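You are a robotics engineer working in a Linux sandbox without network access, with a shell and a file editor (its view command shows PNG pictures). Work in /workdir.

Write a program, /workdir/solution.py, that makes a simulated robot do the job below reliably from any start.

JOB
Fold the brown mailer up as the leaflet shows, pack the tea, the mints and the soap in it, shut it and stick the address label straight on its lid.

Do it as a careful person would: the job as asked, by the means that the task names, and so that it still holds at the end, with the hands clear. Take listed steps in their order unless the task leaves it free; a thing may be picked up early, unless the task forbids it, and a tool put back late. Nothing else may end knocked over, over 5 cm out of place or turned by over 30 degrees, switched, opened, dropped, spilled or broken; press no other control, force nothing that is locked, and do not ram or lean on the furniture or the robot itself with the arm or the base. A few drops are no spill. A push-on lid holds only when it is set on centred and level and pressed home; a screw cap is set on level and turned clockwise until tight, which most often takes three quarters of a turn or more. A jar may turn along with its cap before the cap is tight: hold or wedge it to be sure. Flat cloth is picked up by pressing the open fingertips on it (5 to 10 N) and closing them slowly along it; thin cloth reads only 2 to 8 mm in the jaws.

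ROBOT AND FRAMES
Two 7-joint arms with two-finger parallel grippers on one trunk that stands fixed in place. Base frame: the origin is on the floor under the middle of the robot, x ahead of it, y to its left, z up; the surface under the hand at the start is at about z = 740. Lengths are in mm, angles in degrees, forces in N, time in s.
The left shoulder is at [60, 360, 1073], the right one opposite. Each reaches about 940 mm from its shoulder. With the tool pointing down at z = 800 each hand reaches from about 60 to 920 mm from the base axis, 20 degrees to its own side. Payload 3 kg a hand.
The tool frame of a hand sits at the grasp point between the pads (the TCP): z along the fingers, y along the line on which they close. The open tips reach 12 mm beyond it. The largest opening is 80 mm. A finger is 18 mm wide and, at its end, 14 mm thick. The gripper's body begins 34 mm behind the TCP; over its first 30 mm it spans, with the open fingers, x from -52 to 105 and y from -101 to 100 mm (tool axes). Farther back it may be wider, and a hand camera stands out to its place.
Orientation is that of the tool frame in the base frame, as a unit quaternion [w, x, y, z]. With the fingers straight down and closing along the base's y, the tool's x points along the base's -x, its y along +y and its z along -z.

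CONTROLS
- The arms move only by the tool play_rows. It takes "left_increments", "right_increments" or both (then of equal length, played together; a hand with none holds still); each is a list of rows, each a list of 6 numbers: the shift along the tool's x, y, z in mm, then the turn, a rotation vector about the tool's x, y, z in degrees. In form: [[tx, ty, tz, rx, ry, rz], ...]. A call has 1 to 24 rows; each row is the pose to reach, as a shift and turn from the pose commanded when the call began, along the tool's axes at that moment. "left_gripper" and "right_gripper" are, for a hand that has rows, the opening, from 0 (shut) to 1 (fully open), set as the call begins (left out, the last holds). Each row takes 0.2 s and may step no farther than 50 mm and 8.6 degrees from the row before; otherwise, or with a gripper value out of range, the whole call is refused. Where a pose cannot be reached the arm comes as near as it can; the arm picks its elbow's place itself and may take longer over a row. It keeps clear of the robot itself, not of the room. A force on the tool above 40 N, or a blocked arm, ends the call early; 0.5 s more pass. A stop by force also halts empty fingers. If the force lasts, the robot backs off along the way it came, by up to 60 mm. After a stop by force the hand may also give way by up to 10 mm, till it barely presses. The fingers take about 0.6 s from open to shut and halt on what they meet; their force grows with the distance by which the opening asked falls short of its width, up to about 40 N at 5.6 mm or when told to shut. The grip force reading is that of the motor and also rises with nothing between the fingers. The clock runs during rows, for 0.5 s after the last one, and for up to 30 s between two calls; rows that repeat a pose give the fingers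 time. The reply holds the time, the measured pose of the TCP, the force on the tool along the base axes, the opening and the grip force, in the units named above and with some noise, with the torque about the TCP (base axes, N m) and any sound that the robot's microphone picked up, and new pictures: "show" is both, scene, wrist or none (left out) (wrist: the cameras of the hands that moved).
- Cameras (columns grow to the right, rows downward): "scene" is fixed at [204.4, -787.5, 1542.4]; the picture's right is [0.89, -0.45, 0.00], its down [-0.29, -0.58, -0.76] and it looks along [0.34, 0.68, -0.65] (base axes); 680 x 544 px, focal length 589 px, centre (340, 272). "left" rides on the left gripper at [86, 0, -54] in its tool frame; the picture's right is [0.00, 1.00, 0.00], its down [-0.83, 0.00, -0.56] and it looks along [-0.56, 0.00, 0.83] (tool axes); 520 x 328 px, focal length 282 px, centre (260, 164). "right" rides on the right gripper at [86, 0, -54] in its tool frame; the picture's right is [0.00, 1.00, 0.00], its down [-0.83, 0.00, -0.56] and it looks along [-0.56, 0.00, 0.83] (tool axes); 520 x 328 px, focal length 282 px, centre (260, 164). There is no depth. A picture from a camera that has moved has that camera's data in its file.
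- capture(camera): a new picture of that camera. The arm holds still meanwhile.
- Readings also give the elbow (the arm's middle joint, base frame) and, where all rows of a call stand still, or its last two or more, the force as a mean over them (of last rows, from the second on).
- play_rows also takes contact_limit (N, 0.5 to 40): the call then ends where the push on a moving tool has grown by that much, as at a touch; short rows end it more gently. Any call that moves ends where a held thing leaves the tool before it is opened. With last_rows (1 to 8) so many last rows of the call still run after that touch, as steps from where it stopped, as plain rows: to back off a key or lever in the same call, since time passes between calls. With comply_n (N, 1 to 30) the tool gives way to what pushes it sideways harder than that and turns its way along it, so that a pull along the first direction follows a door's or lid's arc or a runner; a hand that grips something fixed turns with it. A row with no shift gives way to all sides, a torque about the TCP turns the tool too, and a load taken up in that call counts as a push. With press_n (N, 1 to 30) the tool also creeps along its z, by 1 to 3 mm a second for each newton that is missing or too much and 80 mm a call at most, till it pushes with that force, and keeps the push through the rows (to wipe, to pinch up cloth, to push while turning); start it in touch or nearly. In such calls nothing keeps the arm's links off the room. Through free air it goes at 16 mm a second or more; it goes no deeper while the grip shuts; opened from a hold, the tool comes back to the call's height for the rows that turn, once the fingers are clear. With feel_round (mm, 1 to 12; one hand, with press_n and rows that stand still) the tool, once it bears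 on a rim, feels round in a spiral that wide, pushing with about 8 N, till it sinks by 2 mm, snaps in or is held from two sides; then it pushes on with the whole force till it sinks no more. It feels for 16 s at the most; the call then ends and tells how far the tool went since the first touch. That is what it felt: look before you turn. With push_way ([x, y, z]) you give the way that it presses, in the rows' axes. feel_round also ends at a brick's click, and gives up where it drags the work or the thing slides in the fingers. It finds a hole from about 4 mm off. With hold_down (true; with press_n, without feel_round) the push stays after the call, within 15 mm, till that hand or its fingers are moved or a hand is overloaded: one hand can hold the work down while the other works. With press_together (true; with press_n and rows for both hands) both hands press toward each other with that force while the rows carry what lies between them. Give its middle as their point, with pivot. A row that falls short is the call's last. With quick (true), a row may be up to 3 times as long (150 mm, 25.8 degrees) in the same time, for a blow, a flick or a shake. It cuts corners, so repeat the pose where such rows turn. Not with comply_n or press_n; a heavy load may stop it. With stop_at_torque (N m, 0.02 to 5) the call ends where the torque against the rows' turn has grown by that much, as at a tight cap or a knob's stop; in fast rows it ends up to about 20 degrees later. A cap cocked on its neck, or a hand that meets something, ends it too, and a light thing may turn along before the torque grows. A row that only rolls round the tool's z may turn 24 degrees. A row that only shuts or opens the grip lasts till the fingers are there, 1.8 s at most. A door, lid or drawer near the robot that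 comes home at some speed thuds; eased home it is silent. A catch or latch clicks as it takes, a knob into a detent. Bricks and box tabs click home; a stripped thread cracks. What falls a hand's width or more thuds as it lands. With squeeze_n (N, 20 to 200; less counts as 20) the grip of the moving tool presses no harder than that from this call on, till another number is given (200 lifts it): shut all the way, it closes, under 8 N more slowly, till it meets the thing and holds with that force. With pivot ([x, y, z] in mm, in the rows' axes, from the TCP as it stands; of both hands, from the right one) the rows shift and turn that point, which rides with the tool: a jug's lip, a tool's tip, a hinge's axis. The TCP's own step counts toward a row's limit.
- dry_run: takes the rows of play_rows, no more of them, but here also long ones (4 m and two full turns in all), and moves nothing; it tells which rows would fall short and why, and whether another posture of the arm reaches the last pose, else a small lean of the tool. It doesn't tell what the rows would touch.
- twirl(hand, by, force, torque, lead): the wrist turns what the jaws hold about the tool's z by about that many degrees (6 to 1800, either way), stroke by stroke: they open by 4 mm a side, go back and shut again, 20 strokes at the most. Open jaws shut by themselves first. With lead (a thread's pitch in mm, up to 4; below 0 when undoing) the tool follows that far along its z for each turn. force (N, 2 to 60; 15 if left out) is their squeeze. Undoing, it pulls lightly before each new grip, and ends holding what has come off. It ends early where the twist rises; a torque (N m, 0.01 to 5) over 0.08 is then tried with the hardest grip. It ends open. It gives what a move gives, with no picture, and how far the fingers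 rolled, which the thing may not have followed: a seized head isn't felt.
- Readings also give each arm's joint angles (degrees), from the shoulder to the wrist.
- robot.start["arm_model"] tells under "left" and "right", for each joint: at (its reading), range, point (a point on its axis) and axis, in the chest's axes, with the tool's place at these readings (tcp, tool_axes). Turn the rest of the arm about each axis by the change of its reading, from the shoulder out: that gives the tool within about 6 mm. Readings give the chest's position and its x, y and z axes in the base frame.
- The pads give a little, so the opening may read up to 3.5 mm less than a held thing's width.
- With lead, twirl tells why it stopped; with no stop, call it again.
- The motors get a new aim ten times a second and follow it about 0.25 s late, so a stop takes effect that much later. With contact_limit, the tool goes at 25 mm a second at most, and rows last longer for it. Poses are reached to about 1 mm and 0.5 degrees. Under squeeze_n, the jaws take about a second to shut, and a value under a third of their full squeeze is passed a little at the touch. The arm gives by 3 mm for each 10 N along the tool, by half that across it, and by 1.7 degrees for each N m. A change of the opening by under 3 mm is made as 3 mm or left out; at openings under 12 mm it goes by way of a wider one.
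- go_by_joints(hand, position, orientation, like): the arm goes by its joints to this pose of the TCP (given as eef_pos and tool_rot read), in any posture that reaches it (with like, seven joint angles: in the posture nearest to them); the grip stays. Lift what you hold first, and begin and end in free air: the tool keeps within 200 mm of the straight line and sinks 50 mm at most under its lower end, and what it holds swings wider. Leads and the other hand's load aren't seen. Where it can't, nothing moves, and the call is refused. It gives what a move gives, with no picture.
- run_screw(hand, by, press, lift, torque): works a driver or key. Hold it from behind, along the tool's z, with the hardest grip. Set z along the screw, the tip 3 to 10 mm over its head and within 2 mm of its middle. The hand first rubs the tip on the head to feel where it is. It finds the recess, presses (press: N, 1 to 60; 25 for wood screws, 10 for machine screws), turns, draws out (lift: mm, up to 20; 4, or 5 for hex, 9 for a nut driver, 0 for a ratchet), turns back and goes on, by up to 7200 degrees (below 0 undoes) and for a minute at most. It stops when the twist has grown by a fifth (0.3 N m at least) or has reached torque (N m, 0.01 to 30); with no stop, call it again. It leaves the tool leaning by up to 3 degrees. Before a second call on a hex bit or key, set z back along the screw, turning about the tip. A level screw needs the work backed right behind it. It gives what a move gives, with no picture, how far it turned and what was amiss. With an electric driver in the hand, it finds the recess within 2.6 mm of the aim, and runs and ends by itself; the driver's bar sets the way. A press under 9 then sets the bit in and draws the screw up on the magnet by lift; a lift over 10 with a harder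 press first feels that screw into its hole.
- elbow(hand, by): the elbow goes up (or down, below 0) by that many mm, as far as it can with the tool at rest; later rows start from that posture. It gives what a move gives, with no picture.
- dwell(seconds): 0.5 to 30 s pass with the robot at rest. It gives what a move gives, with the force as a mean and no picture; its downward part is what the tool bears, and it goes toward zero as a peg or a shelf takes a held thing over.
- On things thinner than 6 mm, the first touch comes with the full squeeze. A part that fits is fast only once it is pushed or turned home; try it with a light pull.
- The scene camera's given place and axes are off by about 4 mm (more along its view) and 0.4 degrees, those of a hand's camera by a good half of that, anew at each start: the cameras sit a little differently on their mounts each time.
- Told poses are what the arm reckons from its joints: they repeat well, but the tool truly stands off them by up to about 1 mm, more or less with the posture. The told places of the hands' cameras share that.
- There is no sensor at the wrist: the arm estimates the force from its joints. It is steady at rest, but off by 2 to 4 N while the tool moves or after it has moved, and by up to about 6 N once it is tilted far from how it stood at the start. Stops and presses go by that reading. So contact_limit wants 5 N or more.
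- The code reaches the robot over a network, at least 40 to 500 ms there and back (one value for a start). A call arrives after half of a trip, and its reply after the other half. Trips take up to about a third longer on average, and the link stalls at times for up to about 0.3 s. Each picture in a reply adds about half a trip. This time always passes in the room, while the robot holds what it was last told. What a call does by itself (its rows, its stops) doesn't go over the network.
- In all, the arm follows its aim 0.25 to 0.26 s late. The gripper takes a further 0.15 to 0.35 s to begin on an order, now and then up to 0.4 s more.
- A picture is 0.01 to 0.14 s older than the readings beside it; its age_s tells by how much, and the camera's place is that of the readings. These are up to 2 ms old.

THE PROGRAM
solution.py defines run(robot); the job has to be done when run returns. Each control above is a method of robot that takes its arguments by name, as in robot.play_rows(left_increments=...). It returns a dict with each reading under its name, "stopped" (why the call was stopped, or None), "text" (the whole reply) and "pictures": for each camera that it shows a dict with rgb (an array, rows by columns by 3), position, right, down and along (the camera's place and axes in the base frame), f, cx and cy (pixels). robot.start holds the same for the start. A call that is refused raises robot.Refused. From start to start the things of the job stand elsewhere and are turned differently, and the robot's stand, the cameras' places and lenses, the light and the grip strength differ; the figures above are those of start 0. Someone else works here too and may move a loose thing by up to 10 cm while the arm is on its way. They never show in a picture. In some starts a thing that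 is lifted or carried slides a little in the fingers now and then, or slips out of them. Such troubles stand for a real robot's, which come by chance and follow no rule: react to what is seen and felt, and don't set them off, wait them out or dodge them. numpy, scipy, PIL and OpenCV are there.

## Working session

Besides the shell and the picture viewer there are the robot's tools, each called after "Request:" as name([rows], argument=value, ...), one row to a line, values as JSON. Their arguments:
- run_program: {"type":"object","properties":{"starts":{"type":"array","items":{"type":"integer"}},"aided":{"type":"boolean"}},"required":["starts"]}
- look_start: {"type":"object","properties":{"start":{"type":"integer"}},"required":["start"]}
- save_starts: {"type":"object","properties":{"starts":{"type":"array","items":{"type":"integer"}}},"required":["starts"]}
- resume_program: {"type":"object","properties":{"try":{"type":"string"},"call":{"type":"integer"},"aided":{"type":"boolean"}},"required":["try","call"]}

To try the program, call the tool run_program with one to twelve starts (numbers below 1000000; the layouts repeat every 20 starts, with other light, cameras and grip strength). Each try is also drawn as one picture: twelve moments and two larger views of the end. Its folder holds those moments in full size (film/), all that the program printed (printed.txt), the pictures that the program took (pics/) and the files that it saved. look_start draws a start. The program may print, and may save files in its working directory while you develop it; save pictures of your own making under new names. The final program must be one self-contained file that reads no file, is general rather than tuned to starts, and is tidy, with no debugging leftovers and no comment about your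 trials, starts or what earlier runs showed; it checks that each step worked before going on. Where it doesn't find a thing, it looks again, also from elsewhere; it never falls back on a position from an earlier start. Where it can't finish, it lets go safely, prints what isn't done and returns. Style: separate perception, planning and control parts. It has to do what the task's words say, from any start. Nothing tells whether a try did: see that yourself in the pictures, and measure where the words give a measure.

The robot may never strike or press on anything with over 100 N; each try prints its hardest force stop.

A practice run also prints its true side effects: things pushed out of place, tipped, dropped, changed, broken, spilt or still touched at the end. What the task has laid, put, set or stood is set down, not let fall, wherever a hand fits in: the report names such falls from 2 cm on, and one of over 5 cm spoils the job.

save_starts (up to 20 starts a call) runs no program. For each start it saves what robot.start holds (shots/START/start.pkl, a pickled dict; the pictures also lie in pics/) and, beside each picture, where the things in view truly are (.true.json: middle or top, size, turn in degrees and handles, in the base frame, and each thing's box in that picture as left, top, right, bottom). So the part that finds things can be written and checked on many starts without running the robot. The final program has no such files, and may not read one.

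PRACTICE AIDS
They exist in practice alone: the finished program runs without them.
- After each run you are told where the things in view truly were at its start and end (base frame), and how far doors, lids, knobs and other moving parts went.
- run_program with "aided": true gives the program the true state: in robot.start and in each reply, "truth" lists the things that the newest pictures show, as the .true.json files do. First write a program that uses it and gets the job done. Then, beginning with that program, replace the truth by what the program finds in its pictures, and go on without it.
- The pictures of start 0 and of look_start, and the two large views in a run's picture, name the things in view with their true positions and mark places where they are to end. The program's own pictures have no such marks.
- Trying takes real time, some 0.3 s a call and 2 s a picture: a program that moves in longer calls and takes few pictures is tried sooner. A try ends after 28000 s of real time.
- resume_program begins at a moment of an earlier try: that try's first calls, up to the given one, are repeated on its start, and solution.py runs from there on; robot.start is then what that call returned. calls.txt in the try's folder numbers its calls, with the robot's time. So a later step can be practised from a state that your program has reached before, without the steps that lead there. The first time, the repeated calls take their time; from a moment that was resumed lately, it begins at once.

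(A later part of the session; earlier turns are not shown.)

```bash
cd /workdir && cat src/75_bench.py src/65_acts.py
```

```text
# What a hand carries, how far that reaches from it, and the way and the plan by which it was taken up.
Load = namedtuple('Load', 'what hand reach way plan')


class Hand:
    """A hand at a planned leg. It is given poses as the leg was, and takes them where the thing now is."""

    def __init__(self, bench, post, frame=None):
        self.bench, self.arms, self.post, self.name, self.frame = bench, bench.arms, post, post.hand, frame

    @property
    def before(self):
        return (self.bench.mailer.frame if self.frame is None else self.frame) @ self.post.before

    @property
    def aim(self):
        return np.linalg.inv(self.before) @ self.arms.aims[self.name] @ np.linalg.inv(self.post.after)

    @property
    def give(self):
        return self.arms.give(self.name) @ self.before[:3, :3]

    @property
    def opening(self):
        return self.arms.opening(self.name)

    @contextlib.contextmanager
    def noting_failure(self):
        try:
            yield
        except Setback:
            self.bench.room.shunned.append((self.name, self.post.joints))
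            raise

    def arrive(self):
        with self.noting_failure():
            self.bench.travel(self.name, self.post.joints)

    def placed(self, poses):
        return list(self.before @ np.array(poses) @ self.post.after)

    def follow(self, poses, opening=None, **options):
        with self.noting_failure():
            self.arms.follow(self.name, self.placed(poses), opening, **options)

    def feel(self, poses, step, force):
        """Follows the poses, but only till the hand meets this force."""
        with contextlib.suppress(Setback):
            self.arms.follow(self.name, self.placed(poses), step=step, contact_limit=force)

    def grip(self, opening, **options):
        self.follow([self.aim] * 4, opening, **options)

    def touch(self, contact, opening=80, looking=True):
        """Comes down on a spot of the mailer, after a last look at whether it is still there."""
        self.arrive()
        self.follow([raised(contact, 25)], opening, step=30)
        if looking:
            self.bench.confirm(OTHER[self.name])
        self.follow([raised(contact, 6)], step=10)
        self.follow([raised(contact, -1)], step=1.5)

    def pinch(self, grasp, opening, **options):
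        """Goes over an edge of the mailer, after a last look at whether it is still there, and grips it."""
        self.arrive()
        self.follow([backed(grasp, 45)], opening, step=30)
        self.bench.confirm(OTHER[self.name])
        self.follow([grasp], step=5, contact_limit=12)
        self.grip(0, **options)

    def press(self, force, poses=None, hold=True):
        """Presses down with this force, on the spot or along the poses; with hold, till the hand is moved."""
        self.follow(poses or [self.aim] * 6, step=6, turn=2, press_n=force, hold_down=hold)

    def rise(self, height):
        """Goes up into free air and takes the aim anew there, since pressing shifts it."""
        with contextlib.suppress(Setback):
            self.follow([raised(self.aim, height)])
        self.arms.aims[self.name] = self.arms.pose(self.name)


class Bench:
    """What is known of the table, and the means to look at it, get about over it and arrange it."""

    # Where the right hand looks round from; the left one mirrors it.
    LOOKOUTS = [pose((480, -200, 1030), facing(-110)), pose((340, -280, 1150), facing(170)),
                pose((640, -230, 1100), facing(-10)), pose((500, -340, 1080), facing(90))]

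    def __init__(self, robot):
        self.arms, self.eyes = Arms(robot), Eyes(robot)
        self.room = Room(CELLS[..., 0] >= 0, CELLS[..., 0] < 0)
        self.mailer, self.unsure, self.shapes, self.side_at_work = MAILER, [], [], None
        # astray names the items that may have moved since they were last seen.
        self.load, self.astray, self.unseated = None, set(), set(SIDES)
        self.label_taken = self.label_laid = self.label_stuck = False

    def free_hands(self):
        return [hand for hand in HANDS if not (self.load and self.load.hand.name == hand)]

    # ---- Getting about.

    def travel(self, hand, joints):
        if (np.allclose(self.arms.joints(hand), joints, atol=8)
                and np.allclose(self.arms.pose(hand), tool_pose(hand, joints), atol=10)):
            return
        mailer, hanging = self.mailer, 0 if hand in self.free_hands() else self.load.reach
        points = np.zeros((0, 3)) if mailer.place is None else moved(mailer.frame, mailer.outline_points(30))
        for stops in ([joints], [PARKED, joints]):
            ways = [way_between(hand, start, goal, self.arms.joints(OTHER[hand]), self.room, points, hanging)
                    for start, goal in itertools.pairwise([self.arms.joints(hand), *stops])]
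            if all(ways):
                for posture in itertools.chain(*ways):
                    self.arms.swing_to(hand, posture)
                return
        raise Setback(f'no clear way for the {hand} arm')

    def park(self, hand=None):
        """Takes one arm, or both, to where it is out of the way and its camera sees the table."""
        if hand is None:
            first = self.arms.last_moved
            with contextlib.suppress(Setback):
                self.park(first)
            self.park(OTHER[first])
            self.park(first)
        else:
            self.travel(hand, PARKED)

    def stand_back(self):
        hands = self.arms.last_moved, OTHER[self.arms.last_moved]
        self.holds_item()
        for hand in hands:
            with contextlib.suppress(Setback):
                self.arms.withdraw(hand, hand in self.free_hands())
        with contextlib.suppress(Setback):
            self.park()

    # ---- Looking.

    def views(self, *hands):
        return [self.eyes.view(hand).confine(self.room) for hand in hands or HANDS]

    def views_all_round(self):
        views = []
        self.park()
        for hand in HANDS:
            for lookout in self.LOOKOUTS:
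                postures = postures_at(lookout[None], 10)[1]
                self.travel(hand, postures[abs(postures - PARKED)[:, :6].max(1).argmin()])
                views += self.views(hand)
            self.park(hand)
            views += self.views(hand)
        return views

    def survey(self):
        """Reads the room, finds the things and corrects the cameras' mounts by the flat mailer's edges."""
        views = self.views_all_round()
        self.room = read_room(views)
        views = [view.confine(self.room) for view in views]
        fit = search(MAILER, views, 'card', self.room)
        fit = fit and fit_edges(fit.thing, views, 'card', calibrate=True)
        if not trusted(fit):
            raise Setback('the mailer is not to be seen')
        self.mailer = fit.thing
        self.room.items = {name: refound(new_item(name), views, name, self.room) for name in ITEM_SIZES}
        self.room.feeder = refound(new_feeder(), views, 'white', self.room)
        if not all([self.room.feeder, *self.room.items.values()]):
            self.room.items, self.mailer = {}, MAILER
            raise Setback('not all of the things are to be seen')

    def expect(self, *hinges, shapes=()):
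        """Names the hinges that the next look has to measure, and other shapes that the mailer may have by then."""
        self.unsure += [hinge for hinge in hinges if hinge not in self.unsure]
        self.shapes += shapes

    def settle(self, mailer):
        self.mailer, self.unsure, self.shapes = mailer, [], []

    def heed_click(self):
        """A click, whenever it comes, tells that the side wall last worked on is locked."""
        if self.arms.clicked and self.side_at_work:
            self.settle(self.mailer.like(angles={**side_locked(self.side_at_work), 'back': 90, 'front': 90}))
            if not self.mailer.locked(-self.side_at_work) and any(self.mailer.side_shape(-self.side_at_work)):
                self.expect(*side_locked(-self.side_at_work))
            self.side_at_work = None

    def look(self):
        self.park()
        self.heed_click()
        for look in (self.views, self.views_all_round):
            views = look()
            mailer = read_mailer([self.mailer, *self.shapes], views, self.room, self.unsure)
            if mailer:
                break
        else:
            raise Setback('the mailer is not to be made out')
        square = [flap for flap in FLAPS if mailer.stands(flap)] + ['lid', 'tuck'] * mailer.shut
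        self.settle(mailer.like(angles=dict.fromkeys(square, 90)))
        self.follow_things(views)
        return views

    def follow_things(self, views):
        room = self.room
        if not self.label_taken:
            room.feeder = refound(room.feeder, views, 'white', room) or room.feeder
        for name in room.items.keys() - self.astray:
            room.items[name] = refound(room.items[name], views, name, room) or room.items[name]
        if not self.holds_item():
            for name in sorted(self.astray):
                self.seek(name)
                self.astray.remove(name)

    def seek(self, name):
        """Finds an item that has been moved or has fallen, and tips it flat again if it stands on an edge."""
        room = self.room
        for look in (self.views, self.views_all_round) * 3:
            views = look()
            if self.mailer.boxed and lies_inside(name, self.mailer, views):
                del room.items[name]
                return
            fit = read_item(name, views, room)
            plan = fit and plan_close_look(fit.thing, room)
            if plan:
                self.travel(*plan.posts[0][:2])
                fit = read_item(name, views + self.views(plan.posts[0].hand), room)
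                self.park()
            if trusted(fit):
                room.items[name], height = new_item(name).like(fit.thing.place), fit.thing.parts[name].high
                if height == ITEM_SIZES[name][2]:
                    return
                plan = plan_toppling(fit.thing, height, room)
                if plan:
                    hand = Hand(self, plan.posts[0], fit.thing.frame)
                    hand.arrive()
                    hand.follow(toppling(height), 0, step=10)
                    self.park()
        raise Setback(f'the {name} is not to be found')

    def confirm(self, hand):
        """Makes sure that the mailer is still where it was seen: with this hand's camera, if need be with both."""
        views = []
        for camera in (hand, OTHER[hand]):
            views += self.views(camera)
            fit = fit_edges(self.mailer, views, 'card')
            if trusted(fit) and distance_between(fit.thing.place, self.mailer.place) < 8:
                return
        if trusted(fit) or (fit.edges > 30 and fit.share < 0.6):
            raise Setback('the mailer has moved')

    # ---- Arranging.

    def prepare(self, *stages, needed=1, merit=GOOD):
        """Makes so many of the stages (acts, shape) possible as are needed, if need be by sliding the mailer to a
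        place that also suits the later ones. Gives what the first act works on, and its hands.
        """
        goal, slides = None, 0
        for _ in range(14):
            plan, *later = [best_plan(*stage, self.mailer.frame, self.room) for stage in stages[:needed]]
            good = all(each and each.merit > merit for each in (plan, *later))
            if goal is None and not good:
                goal = Floor(self.mailer, self.room).best_for(stages, needed, self.room)
            slide, way_to_go = None, 0 if goal is None else distance_between(goal, self.mailer.place)
            if way_to_go > (20 if plan else 4) and slides < (2 if good else 8):
                slide = plan_slide(self.mailer, goal, self.room, self.free_hands())
            if not (slide or plan):
                break
            if not self.load and self.make_room(slide or plan):
                continue
            if not slide:
                return plan.act.subject, *[Hand(self, post) for post in plan.posts]
            self.slide(slide)
            slides += 1
        raise Setback('no place found at which the arms can do the next step')

    def slide(self, plan):
        (path, opening), hand = plan.act.subject, Hand(self, plan.posts[0], self.mailer.frame)
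        if opening is None:
            hand.touch(path[0])
            hand.press(10 if self.mailer.shut else 22, path, hold=False)
        else:
            hand.pinch(path[0], opening, squeeze_n=20)
            hand.follow(path, step=12, turn=3, carrying=True)
            hand.grip(opening, squeeze_n=200)
        self.mailer = self.mailer.like(place_of(self.mailer.frame @ path[-1] @ np.linalg.inv(path[0])))
        hand.follow([backed(path[-1], 110)], step=25)
        self.look()

    def make_room(self, plan):
        """Moves an item that is in the way of the plan, if there is one."""
        points, radii = points_passed(plan, self.mailer.frame)
        name = next((name for name, gap in self.room.items_near(points, radii).items() if gap < 12), None)
        if name:
            self.set_aside(name, points[points[:, 2] < TABLE + 60])
        return name

    def set_aside(self, wanted, taken=np.zeros((0, 3))):
        """Moves an item clear of the points taken; if no hand can, a neighbour first, or else it to any free place."""
        room = self.room
        gaps = {name: math.dist(item.place[:2], room.items[wanted].place[:2]) for name, item in room.items.items()}
        for points, turns, name in itertools.product((taken, taken[:0]), (ACROSS, BY_ENDS), sorted(gaps, key=gaps.get)):
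            found = gaps[name] < 110 and plan_aside(name, turns, points, self.mailer, room)
            if found:
                break
        else:
            raise Setback(f'the {wanted} cannot be moved to a free place')
        plan, way = found
        hand = self.pick(name, plan)
        self.put(hand, way[1:])
        hand.rise(ITEM_HOVER)
        goal = place_of(hand.before @ way[-1] @ np.linalg.inv(hand.post.before @ way[0]))
        seen = refound(new_item(name).like(goal), self.views(hand.name), name, room)
        if seen:
            room.items[name] = seen
            self.astray.remove(name)
        self.look()

    # ---- Carrying.

    def pick(self, name, plan):
        """Grips an item on the table, after a last look at whether it is still there. Gives the hand."""
        item, grasp = self.room.items[name], item_grasp(name)
        hand, (width, opening) = Hand(self, plan.posts[0], item.frame), item_span(name, plan.act.subject)
        self.park(OTHER[hand.name])
        hand.arrive()
        hand.follow([raised(grasp, 40)], opening, step=25)
        self.astray.add(name)
        seen = refound(item, self.views(hand.name), name, self.room)
        if not seen or distance_between(seen.place, item.place) > 8:
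            raise Setback(f'the {name} has moved')
        hand.frame = seen.frame
        hand.follow([raised(grasp, 25), grasp], step=5, contact_limit=8)
        hand.grip(0, squeeze_n=20)
        if abs(hand.opening - width) > 5:
            raise Setback(f'the {name} is not in the jaws')
        self.load = Load(name, hand, 45, [grasp, raised(grasp, 15)], plan)
        return hand

    def holds_item(self):
        """Tells whether an item is held, and forgets one that has slipped out."""
        if self.load and self.load.what in ITEM_SIZES:
            if self.load.hand.opening > ITEM_SIZES[self.load.what][1] - 8:
                return True
            self.load = None
        return False

    def put(self, hand, way):
        """Sets the load down at the end of the way, or where it touches just before, and lets go."""
        hand.follow(way[:-1], step=25, carrying=True)
        hand.feel(way[-1:], 2, 6)
        self.load = None
        hand.grip(hand.opening + 9, squeeze_n=200)

    def put_back(self):
        hand = self.load.hand
        hand.arrive()
        self.put(hand, self.load.way[::-1])
        self.stand_back()
        self.look()
ON_BACK_SPOTS = [(-90, HALF_DEPTH), (90, HALF_DEPTH), (0, 150)]
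UPRIGHT_SPOTS = [(x, y) for x in (-100, 100) for y in (-90, 60)]
C_SHAPE = MAILER.like(angles={**dict.fromkeys(EARS, 90), 'back': SQUARE, 'front': SQUARE}, lies_on='back')


def ear_acts(*ears):
    work = from_above(EAR_START, 170) + ear_lift(-3, 0) + EAR_RELEASE + EAR_OVER + [raised(EAR_OVER[-1], 100)]
    return [Act(ear, [Leg(from_above(BASE_HOLD, 170), *ear[1:]), Leg(work, *ear[1:])],
                [(ear[1] * 170, ear[2] * 92), (ear[1] * -52, 0)]) for ear in ears]


def side_leg(mailer, side):
    fold = side_fold(*mailer.side_shape(side))
    return Leg([raised(fold[0], 90)] + fold + [twisted(twist) for twist in TWISTS] + SIDE_LEAVE, side)


def side_sweep(side):
    return np.array([(side * (SIDE_HINGE + radius * c), HALF_DEPTH + radius * s, CARD)
                     for radius in (50, 95, 140) for c, s in map(cos_sin, range(-10, 91, 10))])


def swing_acts(mailer):
    """Each with the first side's fold; the hands can't get at the ear beside a side wall that stands up."""
    held, free = swing_held(mailer.wall_angles), swing_free(mailer.wall_angles)
    lowest = min(mailer.side_shape(side)[0] for side in SIDES)
    return [Act(side, [Leg(from_above(BACK_HOLD, 110), side, leave=BACK_LEAVE),
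                       Leg([raised(held[0], 150)] + held + free, side, leave=swing_leave(free[-1]), shared=0.55),
                       Leg(from_above(roof_hold(), 90), side, turns=EITHER), side_leg(mailer, side)],
                ON_BACK_SPOTS, sweep=side_sweep(side)) for side in SIDES if mailer.side_shape(side)[0] < lowest + 20]


def side_acts(mailer, *sides):
    return [Act(side, [Leg(from_above(RIDGE_HOLD, 90), side, turns=EITHER), side_leg(mailer, side)],
                ON_BACK_SPOTS, sweep=side_sweep(side)) for side in sides]


def seat_acts(*sides):
    return [Act(side, [Leg(from_above(rim_pinch(), 110), side, turns=EITHER)], ON_BACK_SPOTS) for side in sides]


def wing_acts(*sides):
    work = from_above(WING_START, 170) + WING_LIFT + WING_RELEASE + WING_OVER + [raised(WING_OVER[-1], 130)]
    return [Act(side, [Leg(from_above(RIDGE_HOLD, 90), side, turns=EITHER, leave=RIDGE_TILT[-1:]), Leg(work, side)],
                ON_BACK_SPOTS + [(0, 195)]) for side in sides]


def elbow_room(outline):
    """Points on the table round what stands up; no hand gets at an item that lies nearer than these."""
    ring = 75 * np.array([cos_sin(angle) for angle in range(0, 360, 45)])
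    return lifted((outline[outline[:, 2] > 30, None, :2] + ring).reshape(-1, 2), CARD)


def upright_acts():
    way = from_above(backed(WALL_PINCH, 45), 110) + [WALL_PINCH] + UPRIGHTING + [backed(UPRIGHTING[-1], 70)]
    base = MAILER.parts['base'].outline + (0, UPRIGHT_SHIFT)
    sweep = elbow_room(lifted(along_outline(base, 30)[0], WALL_HEIGHT))
    return [Act(side, [Leg(way, side)], base, sweep=sweep) for side in SIDES]


def slide_acts(mailer, route, hands):
    moves = np.linalg.inv(mailer.frame) @ np.array([frame_of(place) for place in route])
    outlines = moved(moves, mailer.outline_points(25))
    sweep = np.vstack([*outlines, elbow_room(outlines[-1])])
    return [Act((list(moves @ hold), opening),
                [Leg([backed(hold, 110), *moves @ hold, backed(moves[-1] @ hold, 110)], grip=hold)],
                hands=hands, sweep=sweep) for hold, opening in holds(mailer)]


def plan_slide(mailer, goal, room, hands):
    """A plan that slides the mailer as far toward the goal as one hold allows, or None."""
    route = Floor(mailer, room).route(goal)
    for count in sorted({math.ceil(share * len(route)) for share in (1, 0.8, 0.6, 0.45, 0.3, 0.2)} - {1}, reverse=True):
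        plan = best_plan(slide_acts(mailer, route[:count], hands), mailer, mailer.frame, room)
        if plan:
            return plan
    return None


def grasp_acts(name, hands, turns=ACROSS):
    return [Act(turn, [Leg(from_above(item_grasp(name), ITEM_HOVER), origin=pose(axes=rot_z(turn)))], hands=hands)
            for turn in turns]


def gets_past(act, name, mailer, room):
    """Whether the open fingers miss the other items at the grasp, and the hand the mailer all along its way."""
    frame, outline = room.items[name].frame @ act.legs[0].before, mailer.outline_points(10)
    standing = moved(mailer.frame, outline[outline[:, 2] > 10])
    reach = item_span(name, act.subject)[1] / 2 + FINGER_THICK
    tips = moved(frame @ item_grasp(name), [(x * FINGER_HALF, y * reach, TIP) for x in (-1, 0, 1) for y in SIDES])
    return (all(gap > 6 for other, gap in room.items_near(tips).items() if other != name)
            and ball_gaps(hand_balls(frame @ act.legs[0].path), standing, RADII[ON_HAND], 0).min(initial=99) > 4)


def plan_grasp(name, hand, mailer, room):
    acts = [act for act in grasp_acts(name, (hand,)) if gets_past(act, name, mailer, room)]
    return best_plan(acts, None, room.items[name].frame, room)


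def plan_aside(name, turns, taken, mailer, room):
    """A plan that carries the item just over the table to a free place, and the hand's way; or None."""
    frame, found = room.items[name].frame, []
    grasps = [act for hand in HANDS for act in grasp_acts(name, (hand,), turns)
              if gets_past(act, name, mailer, room) and best_plan([act], None, frame, room)]
    cases = [(place, act) for place in free_places(name, taken, mailer, room) for act in grasps
             if math.dist(as_right(act.hands[0], frame_of(place))[:2, 3], ARM_FOOT[:2]) < 780]
    for place, act in cases[:1000]:
        origin = act.legs[0].before
        way = item_carry(name, np.linalg.inv(frame @ origin) @ frame_of(place) @ origin)
        act = act._replace(legs=[Leg([raised(way[0], ITEM_HOVER), *way, raised(way[-1], ITEM_HOVER)], origin=origin)])
        plan = gets_past(act, name, mailer, room) and best_plan([act], None, frame, room)
        if plan:
            found.append((plan, way))
            if plan.merit > GOOD or len(found) > 30:
                break
    return max(found, key=lambda each: each[0].merit, default=None)


def plan_close_look(item, room):
    lookouts = [pose((0, 0, 190), facing(direction)) for direction in range(0, 360, 45)]
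    return best_plan([Act(None, [Leg([lookout] * 2)]) for lookout in lookouts], None, item.frame, room)


def plan_toppling(item, height, room):
    return best_plan([Act(None, [Leg(toppling(height), 1, end, EITHER)]) for end in SIDES], None, item.frame, room)


def hands_in_reach(name, room):
    return [hand for hand in HANDS if best_plan(grasp_acts(name, (hand,)), None, room.items[name].frame, room)]


def release_acts(name, hands):
    return [Act(name, [Leg(item_way_in(name))], UPRIGHT_SPOTS, hands)]


def shut_acts():
    work = [raised(TUCK_BEND[0], 60), *TUCK_BEND, backed(TUCK_BEND[-1], 45),
            backed(TUCK_IN[0], 70), *TUCK_IN, *LID_DOWN, raised(LID_DOWN[-1], 70)]
    return [Act('lid', [Leg(BACKSTOP_WAY), Leg(work, turns=EITHER)], UPRIGHT_SPOTS)]


def label_picks(room):
    """A plan for each hand and each way round in which it can take the label."""
    plans = []
    for swivel in (AS_IS, SWIVEL):
        if not any(plan.merit > GOOD for plan in plans):
            acts = [Act(lean, [Leg(label_pick(lean) + label_peel(lean), turns=(flip @ swivel,), at_feeder=True)],
                        hands=(hand,)) for hand in HANDS for flip in EITHER for lean in PICK_LEANS]
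            plans += filter(None, [best_plan([act], None, room.feeder.frame, room) for act in acts])
    enough = min(max([plan.merit for plan in plans], default=0) - 2, GOOD)
    distinct = {(plan.posts[0].hand, plan.posts[0].after[0, 0]): plan for plan in plans[::-1] if plan.merit > enough}
    return list(distinct.values())


def label_acts(picks):
    return [Act(pick, [Leg(LABEL_LAYING, way, way, (pick.posts[0].after,), LABEL_LEAVE, origin=LABEL_PLACE),
                       Leg(LABEL_PRESS_WAY, way, way, origin=LABEL_PLACE)],
                UPRIGHT_SPOTS, (pick.posts[0].hand,)) for pick in picks for way in SIDES]


def pressing_acts():
    work = LABEL_PRESS_WAY + [label_press(36), label_press(-36)]
    return [Act('label', [Leg(work, way, way, EITHER, origin=LABEL_PLACE)]) for way in SIDES]
```

```bash
cd /workdir && sed -n 1,215p src/30_perception.py
```

```text
# ======================================================================================
# Perception
# ======================================================================================

# Colours as (ln red/green, ln blue/green), counted from that of the table in the same picture.
TABLE_CHROMA = vec(-0.25, -0.09)
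CHROMAS = {'table': (0, 0), 'card': (0.41, -0.13), 'grey': (0.22, 0.15), 'tea': (-0.42, -0.12),
           'mints': (-0.28, 0.55), 'soap': (0.68, 0.32)}
# How far a camera may sit from its told place: shift, then turn, in its own axes.
MOUNT_SPREAD = vec(2.5, 2.5, 4, 0.25, 0.25, 0.25)
# The share of a hand camera's rows, from the top, that never shows its own fingers.
FINGER_FREE = 0.73
# Edges are measured in pixels as they would be from this distance, however near the camera is.
FIT_DISTANCE = 450

Fit = namedtuple('Fit', 'thing edges share doubt')


def filled(mask):
    """Each patch of the mask made convex, so that print leaves no holes in it."""
    solid = cv2.medianBlur(mask.astype(np.uint8), 3)
    closed = cv2.morphologyEx(solid, cv2.MORPH_CLOSE, np.ones((5, 5)))
    for outline in cv2.findContours(closed, cv2.RETR_EXTERNAL, cv2.CHAIN_APPROX_SIMPLE)[0]:
        cv2.fillConvexPoly(solid, cv2.convexHull(outline), 1)
    return solid > 0


class View:
    """One picture, sorted into colours. mounts holds the corrections to the cameras' told places."""

    def __init__(self, camera, picture, mounts):
        self.camera, self.mounts = camera, mounts
        self.told = pose(picture['position'], np.array([picture[axis] for axis in ('right', 'down', 'along')]).T)
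        self.focal, self.centre = picture['f'], vec(picture['cx'], picture['cy']) - 0.5
        rgb = cv2.GaussianBlur(np.asarray(picture['rgb'], np.float32), (0, 0), 0.7) + 2
        self.shape = rgb.shape[:2]
        chroma = np.log(rgb[..., ::2] / rgb[..., 1:2])
        table, level = TABLE_CHROMA, 120
        for reach in (0.14, 0.1, 0.07):
            near = np.linalg.norm(chroma[::3, ::3] - table, axis=-1) < reach
            if near.mean() > 0.02:
                table, level = np.median(chroma[::3, ::3][near], 0), np.median(rgb[::3, ::3, 1][near])
        self.chroma, self.light = chroma - table.astype(np.float32), rgb[..., 1] / np.float32(level)
        nearest = np.argmin([((self.chroma - colour) ** 2).sum(-1) for colour in CHROMAS.values()], 0)
        self.colours = {name: (nearest == i) & (self.light > 0.15) for i, name in enumerate(CHROMAS)}
        grey = nearest == list(CHROMAS).index('grey')
        grey[int(FINGER_FREE * len(grey)):] = False
        self.colours.update(grey=grey & (self.light > 0.75), dark=grey & (self.light < 0.75),
                            white=grey & (self.light > 1.05))
        for name in ITEM_SIZES:
            self.colours[name] = filled(self.colours[name])
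            self.colours['table'] &= ~self.colours[name]

    def confine(self, room):
        """Drops the card's colour where it shows the floor or the leaflet's drawings."""
        points = self.on_level(np.indices(self.shape)[::-1].reshape(2, -1).T, TABLE)
        on_table = (room.inland(points) > 10) & (room.read(room.leaflet_map, points) > 0)
        self.colours['card'] &= on_table.reshape(self.shape)
        return self

    def frame(self, mount=None):
        mount = self.mounts[self.camera] if mount is None else mount
        return self.told @ pose(mount[:3], rot_vec(mount[3:]))

    def project(self, points, mount=None):
        local = moved(np.linalg.inv(self.frame(mount)), points)
        return self.centre + self.focal * local[..., :2] / np.maximum(local[..., 2:], 1)

    def on_level(self, pixels, height):
        frame = self.frame()
        rays = lifted((pixels - self.centre) / self.focal, 1) @ frame[:3, :3].T
        return frame[:3, 3] + rays * (height - frame[2, 3]) / np.minimum(rays[:, 2:], -1e-3)

    def holds(self, pixels):
        return ((pixels >= 0) & (pixels <= (self.shape[1] - 1, self.shape[0] - 1))).all(-1)

    def read(self, image, pixels):
        """The image at the nearest pixels; 0 outside the picture."""
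        inside = self.holds(pixels)
        index = np.where(inside[..., None], pixels + 0.5, 0).astype(int)
        return image[index[..., 1], index[..., 0]] * inside

    def contrast(self, colour):
        """An image that is about 1 on the colour and 0 on what it is told from."""
        if colour == 'white':
            return self.light
        if colour in ITEM_SIZES:
            return self.colours[colour].astype(np.float32)
        way = np.array(CHROMAS[colour], np.float32)
        return self.chroma @ (way / (way @ way))

    def ground(self, colour):
        """Where the picture shows what a thing of this colour stands out from."""
        if colour == 'white':
            return self.colours['table'] | self.colours['card'] | self.colours['dark']
        return self.colours['table'] | (self.colours['card'] & (colour in ITEM_SIZES))

    def evidence(self, colour):
        return self.colours[colour].astype(np.int8) - self.ground(colour)

    def silhouette(self, thing, colour):
        mask = np.zeros(self.shape, np.uint8)
        for name, frame in thing.frames().items():
            part = thing.parts[name]
            if part.colour == colour:
                low, high = (self.project(moved(frame, lifted(part.outline, z))) for z in (part.low, part.high))
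                walls = np.stack([low, np.roll(low, 1, 0), np.roll(high, 1, 0), high], 1)
                for face in (low, high, *walls):
                    cv2.fillPoly(mask, [np.round(face.clip(-9999, 9999) * 16).astype(np.int32)], 1, shift=4)
        return mask


def best_place(thing, views, around, yaws):
    """Coarse search for the place at which the slabs, with their middle near a point, fall on their own colours."""
    frames, spots = thing.local_frames(), {}
    spacing = math.sqrt(sum(cv2.contourArea(part.outline.astype(np.float32)) for part in thing.parts.values()) / 250)
    for name, part in thing.parts.items():
        axes = [np.arange(low + (high - low) % spacing / 2, high, spacing)
                for low, high in zip(part.outline.min(0), part.outline.max(0))]
        inner = [point for point in itertools.product(*axes)
                 if cv2.pointPolygonTest(part.outline.astype(np.float32), point, False) > 0]
        heights = np.resize((part.high, part.low), len(inner))
        spots.setdefault(part.colour, []).extend(moved(frames[name], np.c_[np.reshape(inner, (-1, 2)), heights]))
    middle = np.vstack(list(spots.values())).mean(0) * (1, 1, 0)
    evidence = [(view, spots[colour] - middle, view.evidence(colour)) for view in views for colour in spots]
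    steps = np.linspace(-1, 1, 9)
    centre, reach, turn = around[:2], 3.5 * spacing, yaws[1] - yaws[0]
    for _ in range(3):
        shifts = lifted(centre + reach * np.array(list(itertools.product(steps, steps))), TABLE)
        scores = np.array([sum(view.read(image, view.project(shifts[:, None] + points @ rot_z(yaw).T)).sum(1)
                               for view, points, image in evidence) for yaw in yaws])
        row, column = np.unravel_index(scores.argmax(), scores.shape)
        centre, yaw = shifts[column, :2], yaws[row]
        reach, yaws, turn = reach / 2.5, yaw + turn * steps, turn / 2.5
    return vec(*centre - (rot_z(yaw) @ middle)[:2], wrapped(yaw))


def best_angle(thing, views, hinge):
    """The hinge's angle at which the mailer's silhouette explains the pictures best; in doubt, the one it has."""
    evidence = [view.evidence('card') for view in views]

    def score(angle):
        guess = thing.like(angles={hinge: angle})
        return (sum(int(image[view.silhouette(guess, 'card') > 0].sum()) for view, image in zip(views, evidence))
                - abs(angle - thing.angles.get(hinge, 0)) / 2)
    coarse = max(range(-6, 91, 12), key=score)
    return float(max(range(coarse - 9, coarse + 10, 3), key=score))


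def match_edges(thing, view, colour, reach):
    """Where the picture shows the silhouette's edges: (part, its points, normals, pixels found) for each part."""
    mask, contrast = view.silhouette(thing, colour), view.contrast(colour)
    offsets = np.arange(-reach - 2.5, reach + 2.6, 0.5)
    matches = []
    for name, frame in thing.frames().items():
        part = thing.parts[name]
        if part.colour != colour:
            continue
        flat, direction = along_outline(part.outline, 4)
        low, high = (view.project(moved(frame, lifted(flat, z))) for z in (part.low, part.high))
        tangent = view.project(moved(frame, lifted(flat + direction, part.high))) - high
        zoom = max(1, FIT_DISTANCE / np.linalg.norm(moved(frame, (*flat.mean(0), part.high)) - view.told[:3, 3]))
        normal = zoom * tangent[:, ::-1] * (1, -1) / (np.linalg.norm(tangent, axis=1, keepdims=True) + 1e-9)
        for way in (normal, -normal):
            upper = ((high - low) * way).sum(1) >= 0
            pixel = np.where(upper[:, None], high, low)
            line = pixel[:, None] + offsets[:, None] * way[:, None]
            free = view.holds(line).all(1) & (view.read(mask, pixel + 2 * way) + view.read(mask, pixel + 4 * way) == 0)
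            free &= view.read(mask, pixel - 3 * way) > 0
            if not free.any():
                continue
            line = line[free].astype(np.float32)
            profile = cv2.remap(contrast, line[..., 0], line[..., 1], cv2.INTER_LINEAR)
            own, ground = view.read(view.colours[colour], line), view.read(view.ground(colour), line)
            drop = np.where(own[:, :-10] & ground[:, 10:], profile[:, 3:-7] - profile[:, 7:-3], 0)
            around = drop.argmax(1)[:, None] + np.arange(11)
            window = np.take_along_axis(profile, around, 1)
            inner, outer = window[:, :2].mean(1, keepdims=True), window[:, -2:].mean(1, keepdims=True)
            cover = ((window - outer) / np.maximum(inner - outer, 0.1)).clip(0, 1).sum(1)
            offset = offsets[around[:, 0]] + 0.5 * (cover - 0.5)
            clear = drop.max(1) > 0.2
            wrong = ~clear & (own.all(1) | ground.all(1))
            points = np.c_[flat, np.where(upper, part.high, part.low)][free]
            found = pixel[free] + np.where(clear, offset, np.nan)[:, None] * way[free]
            matches.append((name, points[clear | wrong], way[free][clear | wrong] / zoom ** 2, found[clear | wrong]))
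    return matches


def fit_edges(thing, views, colour, hinges=(), calibrate=False, leeway=50):
    """Refines the thing's place and named hinges, and the cameras' mounts if asked, by its edges.

    leeway is how far it is likely to have moved. edges counts the points of its edges in plain sight, share is the
    part of them that lie where the result has them, and doubt is how far the thing could be off, in mm.
    """
    mounts = views[0].mounts
    cameras = sorted({view.camera for view in views}) if calibrate else []
    own = 3 + len(hinges)
    values = np.r_[thing.place, [thing.angles.get(name, 0) for name in hinges], *[mounts[c] for c in cameras]]
    expected = np.r_[values[:own], np.zeros(6 * len(cameras))]
    spread = np.r_[leeway, leeway, 0.6 * leeway, [15] * len(hinges), np.tile(MOUNT_SPREAD, len(cameras))]

    def guess(values):
        return thing.like(values[:3], zip(hinges, values[3:own]))

    def misses(values, matches):
        frames, tried = guess(values).frames(), dict(zip(cameras, values[own:].reshape(-1, 6)))
        each = [((view.project(moved(frames[name], points), tried.get(view.camera)) - found) * way).sum(1)
                for view, (name, points, way, found) in matches]
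        return np.concatenate([[], *each])

    for reach, tolerance in ((9, 5), (6, 2.5), (3, 1.2), (2, 0.8), (2, 0.8)):
        matches = [(view, match) for view in views for match in match_edges(guess(values), view, colour, reach)]
        miss = misses(values, matches)
        seen = ~np.isnan(miss)
        slopes = np.array([misses(values + step, matches) - miss for step in 0.01 * np.eye(len(values))]).T[seen] / 0.01
```

```bash
cd /workdir && for r in $(ls runs | grep -E '^0(7[5-9]|8[0-5]|9[0-6])'); do grep -h -E ' square ' runs/$r/printed.txt runs/$r/log.txt 2>/dev/null | head -2 | cut -c1-130 | sed "s/^/$r /"; done | tail -90; ls runs/096_start105
```

```text
077_start40   #147 square 0.94 0.6 87.7 [599.4 -80.2  99.2] back err [ 0.1  1.3 -0. ] yaw -0.8 fw=83/82.4 bw=88/87.3
077_start40   #151 square 0.78 2.7 88.4 [600.6 -77.4  99.7] back err [ 0.7  3.6 -0. ] yaw -0.3 fw=87/86.7 bw=88/87.0
077_start41   #175 square 0.97 0.4 86.3 [ 442.9  157.6 -109.4] back err [ 0.2 -0.5 -0.1] yaw -0.4 fw=82/80.5 bw=86/87.2
077_start41   #180 square 0.99 1.3 87.7 [ 443.4  157.4 -109.5] back err [ 0.1 -1.2 -0. ] yaw -0.5 fw=87/84.9 bw=88/88.6
077_start42   #247 square 0.93 0.5 76.9 [ 319.4  199.  -109.6] back err [-0.9 -1.  -3.6] yaw -0.6 fw=85/87.4 bw=77/74.7
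077_start42   #251 square 0.91 1.0 87.6 [ 318.9  199.6 -109.1] back err [-0.4 -0.7 -0.1] yaw -0.1 fw=86/86.5 bw=88/87.3
077_start44   #234 square 0.99 0.6 86.9 [560.8  78.9 170.9] back err [-1.4  0.4 -0.1] yaw -0.1 fw=85/80.4 bw=87/87.0
077_start44   #239 square 0.95 0.8 87.6 [561.8  77.7 170.7] back err [-0.7 -0.5 -0.1] yaw -0.3 fw=86/83.0 bw=88/88.2
077_start46   #184 square 0.99 0.4 87.9 [342.8 221.1 -99.9] back err [ 1.2  0.9 -0. ] yaw 0.1 fw=80/80.0 bw=88/88.1
077_start46   #188 square 0.94 0.7 88.2 [342.1 221.5 -99.8] back err [ 0.9  1.3 -0. ] yaw 0.2 fw=90/87.7 bw=88/88.5
077_start49   #163 square 0.98 0.6 87.9 [361.9   0.4 -90.4] back err [ 0.1  0.9 -0. ] yaw -0.4 fw=82/81.3 bw=88/87.9
077_start49   #167 square 0.94 1.2 88.4 [360.5  -0.5 -89.9] back err [-0.7  0.6 -0. ] yaw 0.1 fw=88/86.9 bw=88/87.8
077_start50   #230 square 0.86 0.5 85.1 [ 342.   138.5 -109.8] back err [-1.  -0.6 -0.2] yaw 0.2 fw=84/79.8 bw=85/87.9
077_start50   #236 square 0.94 0.9 90.7 [ 340.6  139.6 -110.1] back err [ 0.1 -0.8 -0. ] yaw -0.1 fw=83/82.7 bw=91/90.7
077_start52   #248 square 0.96 0.5 86.5 [363.2 119.9 -99.8] back err [ 1.1 -0.  -0.1] yaw -0.8 fw=81/80.2 bw=87/87.0
077_start52   #253 square 0.99 1.6 88.9 [361.5 119.  -99.5] back err [ 0.  0. -0.] yaw -0.5 fw=88/86.7 bw=89/89.0
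077_start54   #253 square 0.86 0.6 80.0 [374.8 156.9 -99.9] back err [ 0.9 -0.8 -0.9] yaw 0.1 fw=84/83.2 bw=80/80.7
077_start54   #260 square 0.94 1.5 88.8 [373.9 156.  -99.7] back err [ 0.3 -1.1 -0. ] yaw 0.3 fw=88/85.8 bw=89/89.1
077_start59   #177 square 0.98 0.5 88.4 [361.1  -1.7 -89.9] back err [ 2.9  0.4 -0. ] yaw 0.1 fw=81/80.4 bw=88/88.5
077_start59   #181 square 0.98 0.8 87.7 [360.3  -1.3 -90.1] back err [ 1.4  0.6 -0. ] yaw -0.1 fw=87/86.4 bw=88/88.1
082_start42   #230 square 0.93 0.6 86.4 [ 323.2  197.2 -110.1] back err [ 0.3 -1.6 -0.1] yaw -0.1 fw=81/80.8 bw=86/86.8
082_start42   #234 square 0.98 1.3 88.0 [ 322.7  196.5 -109.5] back err [-0.4 -1.3 -0. ] yaw 0.5 fw=88/87.4 bw=88/88.5
082_start45   #223 square 0.93 0.5 84.0 [ 360.5 -158.5  -70.2] back err [-2.6  0.1 -0.3] yaw -0.2 fw=86/83.4 bw=84/85.9
082_start45   #228 square 0.96 1.0 89.1 [ 361.4 -158.3  -70.1] back err [-0.6  0.4 -0. ] yaw -0.1 fw=84/84.0 bw=89/89.5
082_start47   #167 square 0.84 1.3 78.5 [597.9 -63.   19.5] back err [ 2.5 -2.6 -0.2] yaw 0.5 fw=86/87.2 bw=79/73.2
082_start47   #172 square 0.84 2.7 87.6 [596.7 -63.   19.5] back err [ 1.  -4.5 -0.1] yaw -0.5 fw=84/88.8 bw=88/83.5
082_start48   #212 square 0.96 0.5 83.6 [ 369.3  158.4 -109.5] back err [-0.2  0.2 -0.4] yaw -0.5 fw=85/84.9 bw=84/83.7
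082_start48   #217 square 0.98 0.8 88.2 [ 370.   157.6 -109.1] back err [ 0.3  0.1 -0. ] yaw 0.9 fw=88/87.5 bw=88/88.6
082_start51   #200 square 0.84 0.5 82.2 [ 453.2  156.4 -109.9] back err [ 2.1 -0.7 -0.6] yaw 0.1 fw=85/84.2 bw=82/82.1
082_start51   #205 square 0.94 0.7 86.9 [ 454.8  156.5 -110. ] back err [ 1.5 -0.4 -0.1] yaw -0.0 fw=89/86.8 bw=87/88.1
082_start53   #211 square 0.96 0.5 86.2 [ 361.2  120.6 -100.5] back err [ 0.7  0.1 -0.1] yaw -0.5 fw=81/81.3 bw=86/86.5
082_start53   #216 square 0.95 1.0 88.6 [ 360.6  120.4 -100.2] back err [ 0.7 -0.3 -0. ] yaw -0.2 fw=87/86.5 bw=89/88.5
082_start55   #195 square 1.00 0.5 82.4 [559.   28.6 170.6] back err [-0.7 -1.1  0.5] yaw 0.6 fw=86/83.6 bw=82/82.1
082_start55   #199 square 0.98 0.6 87.0 [559.2  27.3 170.3] back err [-0.6 -1.1 -0.1] yaw 0.3 fw=86/83.9 bw=87/87.4
082_start56   #184 square 0.96 0.5 80.3 [ 417.5 -154.   -70.4] back err [1.6 1.2 0.1] yaw -0.4 fw=86/87.3 bw=80/78.6
082_start56   #188 square 1.00 1.2 86.4 [ 418.7 -153.1  -70.4] back err [ 0.1  1.3 -0.1] yaw -0.4 fw=89/88.9 bw=86/86.9
082_start57   #174 square 0.99 0.7 80.2 [537.4  44.4 170.3] back err [-0.2  1.  -0.9] yaw 0.3 fw=85/85.1 bw=80/80.2
082_start57   #180 square 0.98 1.0 87.8 [536.9  42.6 169.9] back err [-0.5  0.3 -0. ] yaw -0.1 fw=84/87.2 bw=88/88.4
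082_start58   #146 square 0.83 1.8 82.8 [601.2  66.5 160.3] back err [2.1 3.9 0.5] yaw 0.3 fw=66/86.1 bw=83/73.7
082_start58   #152 square 0.90 1.3 80.4 [598.2  55.2 160.4] back err [ 2.  -0.1 -0.9] yaw -0.6 fw=93/92.2 bw=80/79.4
082_start60   #147 square 0.87 0.5 87.1 [596.7 -82.6  99.3] back err [-0.9  0.9 -0.1] yaw -0.7 fw=80/79.9 bw=87/86.9
082_start60   #151 square 0.79 1.2 88.9 [599.7 -81.  100.3] back err [ 1.3  1.3 -0. ] yaw 0.3 fw=85/86.6 bw=89/87.3
083_start55   #197 square 0.99 0.5 87.2 [558.9  39.2 169.8] back err [-0.5 -1.4 -0.1] yaw -0.2 fw=85/80.5 bw=87/86.7
083_start55   #202 square 0.99 0.8 87.5 [558.5  39.9 169.9] back err [-0.8  0.  -0.1] yaw -0.1 fw=81/82.6 bw=88/86.9
084_start43   #298 square 0.96 0.4 86.7 [ 362.9  156.9 -110. ] back err [ 0.3 -0.9 -0.1] yaw -0.0 fw=81/80.9 bw=87/86.5
084_start43   #303 square 1.00 1.1 87.9 [ 363.2  156.9 -109.9] back err [-0.2 -0.2 -0. ] yaw 0.1 fw=88/87.1 bw=88/88.0
085_start61   #180 square 0.81 0.5 80.9 [ 457.1  155.5 -109.2] back err [ 2.  -0.5 -0.8] yaw -0.2 fw=84/85.0 bw=81/79.7
085_start61   #185 square 0.83 1.3 86.8 [ 457.1  154.3 -108.7] back err [ 0.1 -1.3 -0.1] yaw 1.3 fw=90/88.1 bw=87/87.3
085_start62   #264 square 0.97 0.5 87.1 [ 321.5  199.4 -110.1] back err [ 0.3 -0.7 -0.1] yaw -0.1 fw=82/81.9 bw=87/87.4
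085_start62   #268 square 0.97 0.6 87.9 [ 321.3  200.1 -110. ] back err [-0.  -0.1 -0. ] yaw 0.0 fw=88/87.0 bw=88/88.2
085_start63   #232 square 0.94 0.5 86.4 [ 362.6  119.1 -100.2] back err [ 0.3 -0.1 -0.1] yaw -0.2 fw=84/83.8 bw=86/87.1
085_start63   #237 square 0.95 0.9 88.4 [362.4 119.3 -99.9] back err [ 0.3  0.  -0. ] yaw 0.1 fw=87/87.1 bw=88/88.8
085_start64   #188 square 0.97 0.6 87.6 [562.9  79.5 170.6] back err [-0.7 -0.7 -0.1] yaw 0.6 fw=85/81.2 bw=88/87.3
085_start64   #193 square 0.98 0.7 86.7 [563.8  77.5 170.2] back err [-0.1 -1.7 -0.1] yaw 0.2 fw=85/83.4 bw=87/87.2
085_start66   #196 square 0.92 0.5 81.0 [354.4 216.  -99.3] back err [ 0.6 -0.4 -0.7] yaw -0.3 fw=84/84.7 bw=81/81.4
085_start66   #200 square 0.96 1.3 88.7 [354.1 215.7 -99.1] back err [ 0.5 -0.8 -0. ] yaw -0.1 fw=88/87.6 bw=89/89.1
085_start69   #166 square 0.99 0.5 88.2 [360.2  -0.  -89.9] back err [ 1.8  0.  -0. ] yaw 0.1 fw=81/81.1 bw=88/88.4
085_start69   #170 square 0.97 0.8 88.6 [358.2   1.1 -90.5] back err [ 0.2  0.6 -0. ] yaw -0.5 fw=88/86.9 bw=89/88.0
085_start70   #234 square 0.94 0.6 85.4 [ 343.9  135.2 -109.7] back err [-0.9 -0.8 -0.2] yaw 0.3 fw=82/79.0 bw=85/87.3
085_start70   #240 square 0.83 1.0 91.2 [ 341.5  136.5 -109.8] back err [-0.4 -0.7 -0. ] yaw 0.2 fw=84/84.0 bw=91/90.5
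085_start72   #263 square 0.93 0.5 86.2 [ 362.8  116.  -100. ] back err [ 0.3 -1.9 -0.1] yaw -0.0 fw=83/82.8 bw=86/86.3
085_start72   #268 square 0.94 1.2 87.7 [363.3 115.5 -99.7] back err [-0.5 -1.4 -0. ] yaw 0.3 fw=82/86.6 bw=88/88.6
085_start74   #289 square 0.94 0.5 80.9 [374.2 159.6 -99.7] back err [ 1.3 -0.1 -0.8] yaw 0.3 fw=85/83.9 bw=81/81.3
085_start74   #296 square 0.96 1.1 88.1 [373.6 159.  -99.3] back err [ 0.3 -0.6 -0. ] yaw 0.7 fw=88/86.4 bw=88/88.4
085_start75   #183 square 1.00 0.6 88.0 [560.6  38.9 170.2] back err [ 0.4  0.4 -0. ] yaw 0.2 fw=86/80.1 bw=88/88.0
085_start75   #187 square 0.97 0.7 87.6 [561.9  37.9 170. ] back err [ 0.7 -0.1 -0.1] yaw -0.0 fw=83/81.8 bw=88/87.8
085_start79   #175 square 0.98 0.5 88.8 [363.    2.6 -90.3] back err [ 0.3  0.3 -0. ] yaw -0.3 fw=80/80.9 bw=89/89.0
085_start79   #179 square 0.96 0.9 88.3 [361.5   1.9 -89.9] back err [-0.8 -0.  -0. ] yaw 0.1 fw=88/88.3 bw=88/87.9
085_start80   #147 square 0.42 0.9 77.6 [600.3 -78.8 100.3] back err [-47.3  -8.4  59.6] yaw -0.7 fw=84/? bw=78/0.3
085_start80   #171 square 0.89 0.6 83.9 [592.8 -78.1 101.1] back err [-1.2  0.4 -0.3] yaw 0.1 fw=82/82.1 bw=84/83.7
096_start100   #147 square 0.90 0.5 86.7 [598.  -81.   99.9] back err [-0.1  0.  -0.1] yaw -0.1 fw=82/81.5 bw=87/86.2
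096_start100   #151 square 0.81 1.0 88.9 [599.5 -80.  100.5] back err [ 1.2  0.  -0. ] yaw 0.5 fw=86/87.3 bw=89/87.8
096_start105   #227 square 0.81 0.7 83.2 [ 370.6 -158.3  -70. ] back err [-6.4 -1.7  0.6] yaw 0.0 fw=83/87.5 bw=83/75.5
096_start105   #232 square 0.59 2.3 82.9 [ 377.9 -155.4  -73.2] back err [-4.6 -3.9 -0.5] yaw -3.2 fw=88/92.2 bw=83/81.3
096_start109   #165 square 0.68 0.7 44.4 [359.4  -3.8 -89.4] back err [14.9 -0.6 30.5] yaw -0.4 fw=81/? bw=44/11.6
096_start109   #192 square 0.83 0.7 84.1 [364.9  -4.6 -89. ] back err [ 0.1 -1.6 -0.3] yaw -0.0 fw=83/82.2 bw=84/84.6
096_start112   #232 square 0.94 0.5 89.0 [ 363.6  158.1 -110.5] back err [ 1.2 -1.1 -0. ] yaw -0.5 fw=81/80.5 bw=89/88.8
096_start112   #237 square 0.92 1.0 88.0 [ 362.6  157.8 -110.4] back err [ 0.3 -0.9 -0. ] yaw -0.4 fw=89/87.5 bw=88/87.8
096_start114   #258 square 0.93 0.6 86.9 [ 364.4  155.7 -100.8] back err [ 0.5 -0.2 -0.1] yaw 0.2 fw=83/82.2 bw=87/87.2
096_start114   #265 square 0.96 1.3 87.9 [ 363.9  154.  -100. ] back err [-0.7 -1.4 -0. ] yaw 1.0 fw=88/87.5 bw=88/88.7
096_start120   #147 square 0.94 0.5 84.9 [592.5 -80.  100.3] back err [-1.6 -0.  -0.2] yaw 0.3 fw=82/82.0 bw=85/85.1
096_start120   #151 square 0.95 0.9 88.1 [592.7 -79.5 100.3] back err [-0.7  0.8 -0. ] yaw 0.3 fw=88/86.3 bw=88/88.5
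calls.txt
caps.pkl
film
film.png
log.txt
moves.txt
pics
printed.txt
solution.py
states.pkl
```

```bash
cd /workdir && sed -n 215,323p src/30_perception.py; cat dv; cat build; grep -n "square" -B3 -A12 tmp/dev*.py dev* 2>/dev/null | head -80
```

```text
        slopes = np.array([misses(values + step, matches) - miss for step in 0.01 * np.eye(len(values))]).T[seen] / 0.01
        change = np.zeros(len(values))
        for _ in range(4):
            weight = 0.25 / (1 + ((miss[seen] + slopes @ change) / tolerance) ** 2) ** 2
            information = slopes.T * weight @ slopes + np.diag(spread ** -2.0)
            change = -np.linalg.solve(information, slopes.T * weight @ miss[seen] + (values - expected) / spread ** 2)
        values = values + change
        mounts.update(zip(cameras, values[own:].reshape(-1, 6)))
    size = np.ptp(thing.outline_points()[:, :2], axis=0).max() / 2
    doubt = np.sqrt(np.diag(np.linalg.inv(information))[:3]) * (1, 1, math.radians(size))
    return Fit(guess(values), len(miss), np.sum(abs(miss) < 1.5) / max(len(miss), 20), doubt.max())


def from_above_map(views, images, height):
    """The sum of the views' images, laid over CELLS on a level above the table."""
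    points = lifted(CELLS.reshape(-1, 2), TABLE + height)
    total = sum(view.read(image, view.project(points)).astype(int) for view, image in zip(views, images))
    return total.reshape(CELLS.shape[:2])


def patches(mask, least_area):
    """The cells of each solid patch in a mask over CELLS, the largest first."""
    mask = cv2.morphologyEx(mask.astype(np.uint8), cv2.MORPH_CLOSE, np.ones((3, 3)))
    count, labels, stats, _ = cv2.connectedComponentsWithStats(cv2.morphologyEx(mask, cv2.MORPH_OPEN, np.ones((3, 3))))
    areas = stats[:, cv2.CC_STAT_AREA] * CELL ** 2
    return [labels == i for i in sorted(range(1, count), key=lambda i: -areas[i]) if areas[i] > least_area]


def hull_of(masks):
    hull = np.zeros(CELLS.shape[:2], np.uint8)
    if masks:
        cv2.fillConvexPoly(hull, cv2.convexHull(np.argwhere(np.any(masks, 0))[:, ::-1].astype(np.int32)), 1)
    return hull > 0


def read_room(views):
    """The table is what shows its colour; the leaflet is the largest pale patch that hides it from every view."""
    bare, pale = (from_above_map(views, [view.colours[colour] for view in views], 0) > 0
                  for colour in ('table', 'grey'))
    table = hull_of(patches(bare, 10000))
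    return Room(table, hull_of(patches(pale & table & ~bare, 10000)[:1]))


def trusted(fit):
    return fit is not None and fit.share > 0.6 and fit.doubt < 2


def search(thing, views, colour, room, yaws=np.arange(-180, 180, 10)):
    """Looks for the thing all over the table; gives the best fit, or None."""
    frames = thing.local_frames()
    height = np.mean([moved(frames[name], (*part.outline.mean(0), part.high))[2]
                      for name, part in thing.parts.items() if part.colour == colour])
    votes = from_above_map(views, [view.evidence(colour) for view in views], height)
    fits = [fit_edges(thing.like(best_place(thing, views, CELLS[patch].mean(0), yaws)), views, colour)
            for patch in patches((votes > 0) & (room.inland_map > -30) & (room.leaflet_map > 20), 800)[:2]]
    return max(fits, key=lambda fit: fit.share, default=None)


def refound(thing, views, colour, room):
    """The thing where it was, else wherever it now is; None if the views don't show it."""
    fit = fit_edges(thing, views, colour) if thing.place is not None else None
    fit = fit if trusted(fit) else search(thing, views, colour, room)
    return fit.thing if trusted(fit) else None


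def read_item(name, views, room):
    """The best fit of an item that may also stand on an edge, or None."""
    flat, *standing = [search(new_item(name, upright), views, name, room) for upright in (2, 1, 0)]
    return max(filter(None, [flat, *standing]), key=lambda fit: fit.share + 0.1 * (fit is flat), default=None)


def read_hinges(mailer, views, hinges):
    for _ in range(2):
        for hinge in hinges:
            mailer = mailer.like(angles={hinge: best_angle(mailer, views, hinge)})
        mailer = fit_edges(mailer, views, 'card').thing
    return fit_edges(mailer, views, 'card', hinges)


def read_mailer(shapes, views, room, hinges):
    """The mailer in whichever of the shapes fits best, with the named hinges measured; None if none fits."""
    fits = [read_hinges(shape, views, hinges) for shape in shapes]
    if max(fit.share for fit in fits) < 0.85:
        found = [search(shape, views, 'card', room, shape.place[2] + np.arange(-60, 61, 10)) for shape in shapes]
        fits += [read_hinges(fit.thing, views, hinges) for fit in found if fit]
    best = max(fits, key=lambda fit: fit.share)
    return best.thing if trusted(best) else None


def lies_inside(name, mailer, views):
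    """Whether the item's colour shows on a level within the open box."""
    points = moved(mailer.frame, lifted(np.mgrid[-92:93:4, -56:57:4].reshape(2, -1).T, CARD + ITEM_SIZES[name][2]))
    return max(view.read(view.colours[name], view.project(points)).sum() for view in views) * 16 > 600


def label_shows(label, views):
    """Whether one of the views shows the label where it is thought to be."""
    part = label.parts['label']
    points = moved(label.frame, lifted(part.outline.mean(0) + np.mgrid[-26:27:4, -36:37:4].reshape(2, -1).T, part.high))
    return max(view.read(view.colours['white'], view.project(points)).mean() for view in views) > 0.4


class Eyes:
    def __init__(self, robot):
        self.robot = robot
        self.mounts = {hand: np.zeros(6) for hand in HANDS}

    def view(self, hand):
        return View(hand, self.robot.capture(camera=hand)['pictures'][hand], self.mounts)
#!/usr/bin/env python
# dv [RUN CALL] [stop=STEP] [x=FILE]: builds solution.py with the dev tail
import sys,glob,pickle,zlib,base64,os
os.chdir('/workdir'); a=[x for x in sys.argv[1:] if '=' not in x]; o=dict(x.split('=') for x in sys.argv[1:] if '=' in x)
tail=open('dev/tail.py').read()
if a:
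    f=open(glob.glob(f'runs/{a[0]}*')[0]+'/states.pkl','rb')
    while (d:=pickle.load(f))['n']!=int(a[1]): pass
    tail=tail.replace('STATE=None','STATE=%r'%base64.b64encode(zlib.compress(pickle.dumps(d))).decode())
if 'stop' in o: tail=tail.replace('STOP=None','STOP=%r'%o['stop'])
open('solution.py','w').write('\n\n'.join([open(f).read() for f in sorted(glob.glob('src/*.py'))]+[tail]+([open(o['x']).read()] if 'x' in o else [])))
#!/bin/bash
# ./build [extra files]: joins src/*.py into solution.py
cd /workdir; python - "$@" <<'P'
import glob,sys
open('solution.py','w').write('\n\n'.join(open(f).read() for f in sorted(glob.glob('src/*.py'))+sys.argv[1:]))
P
```

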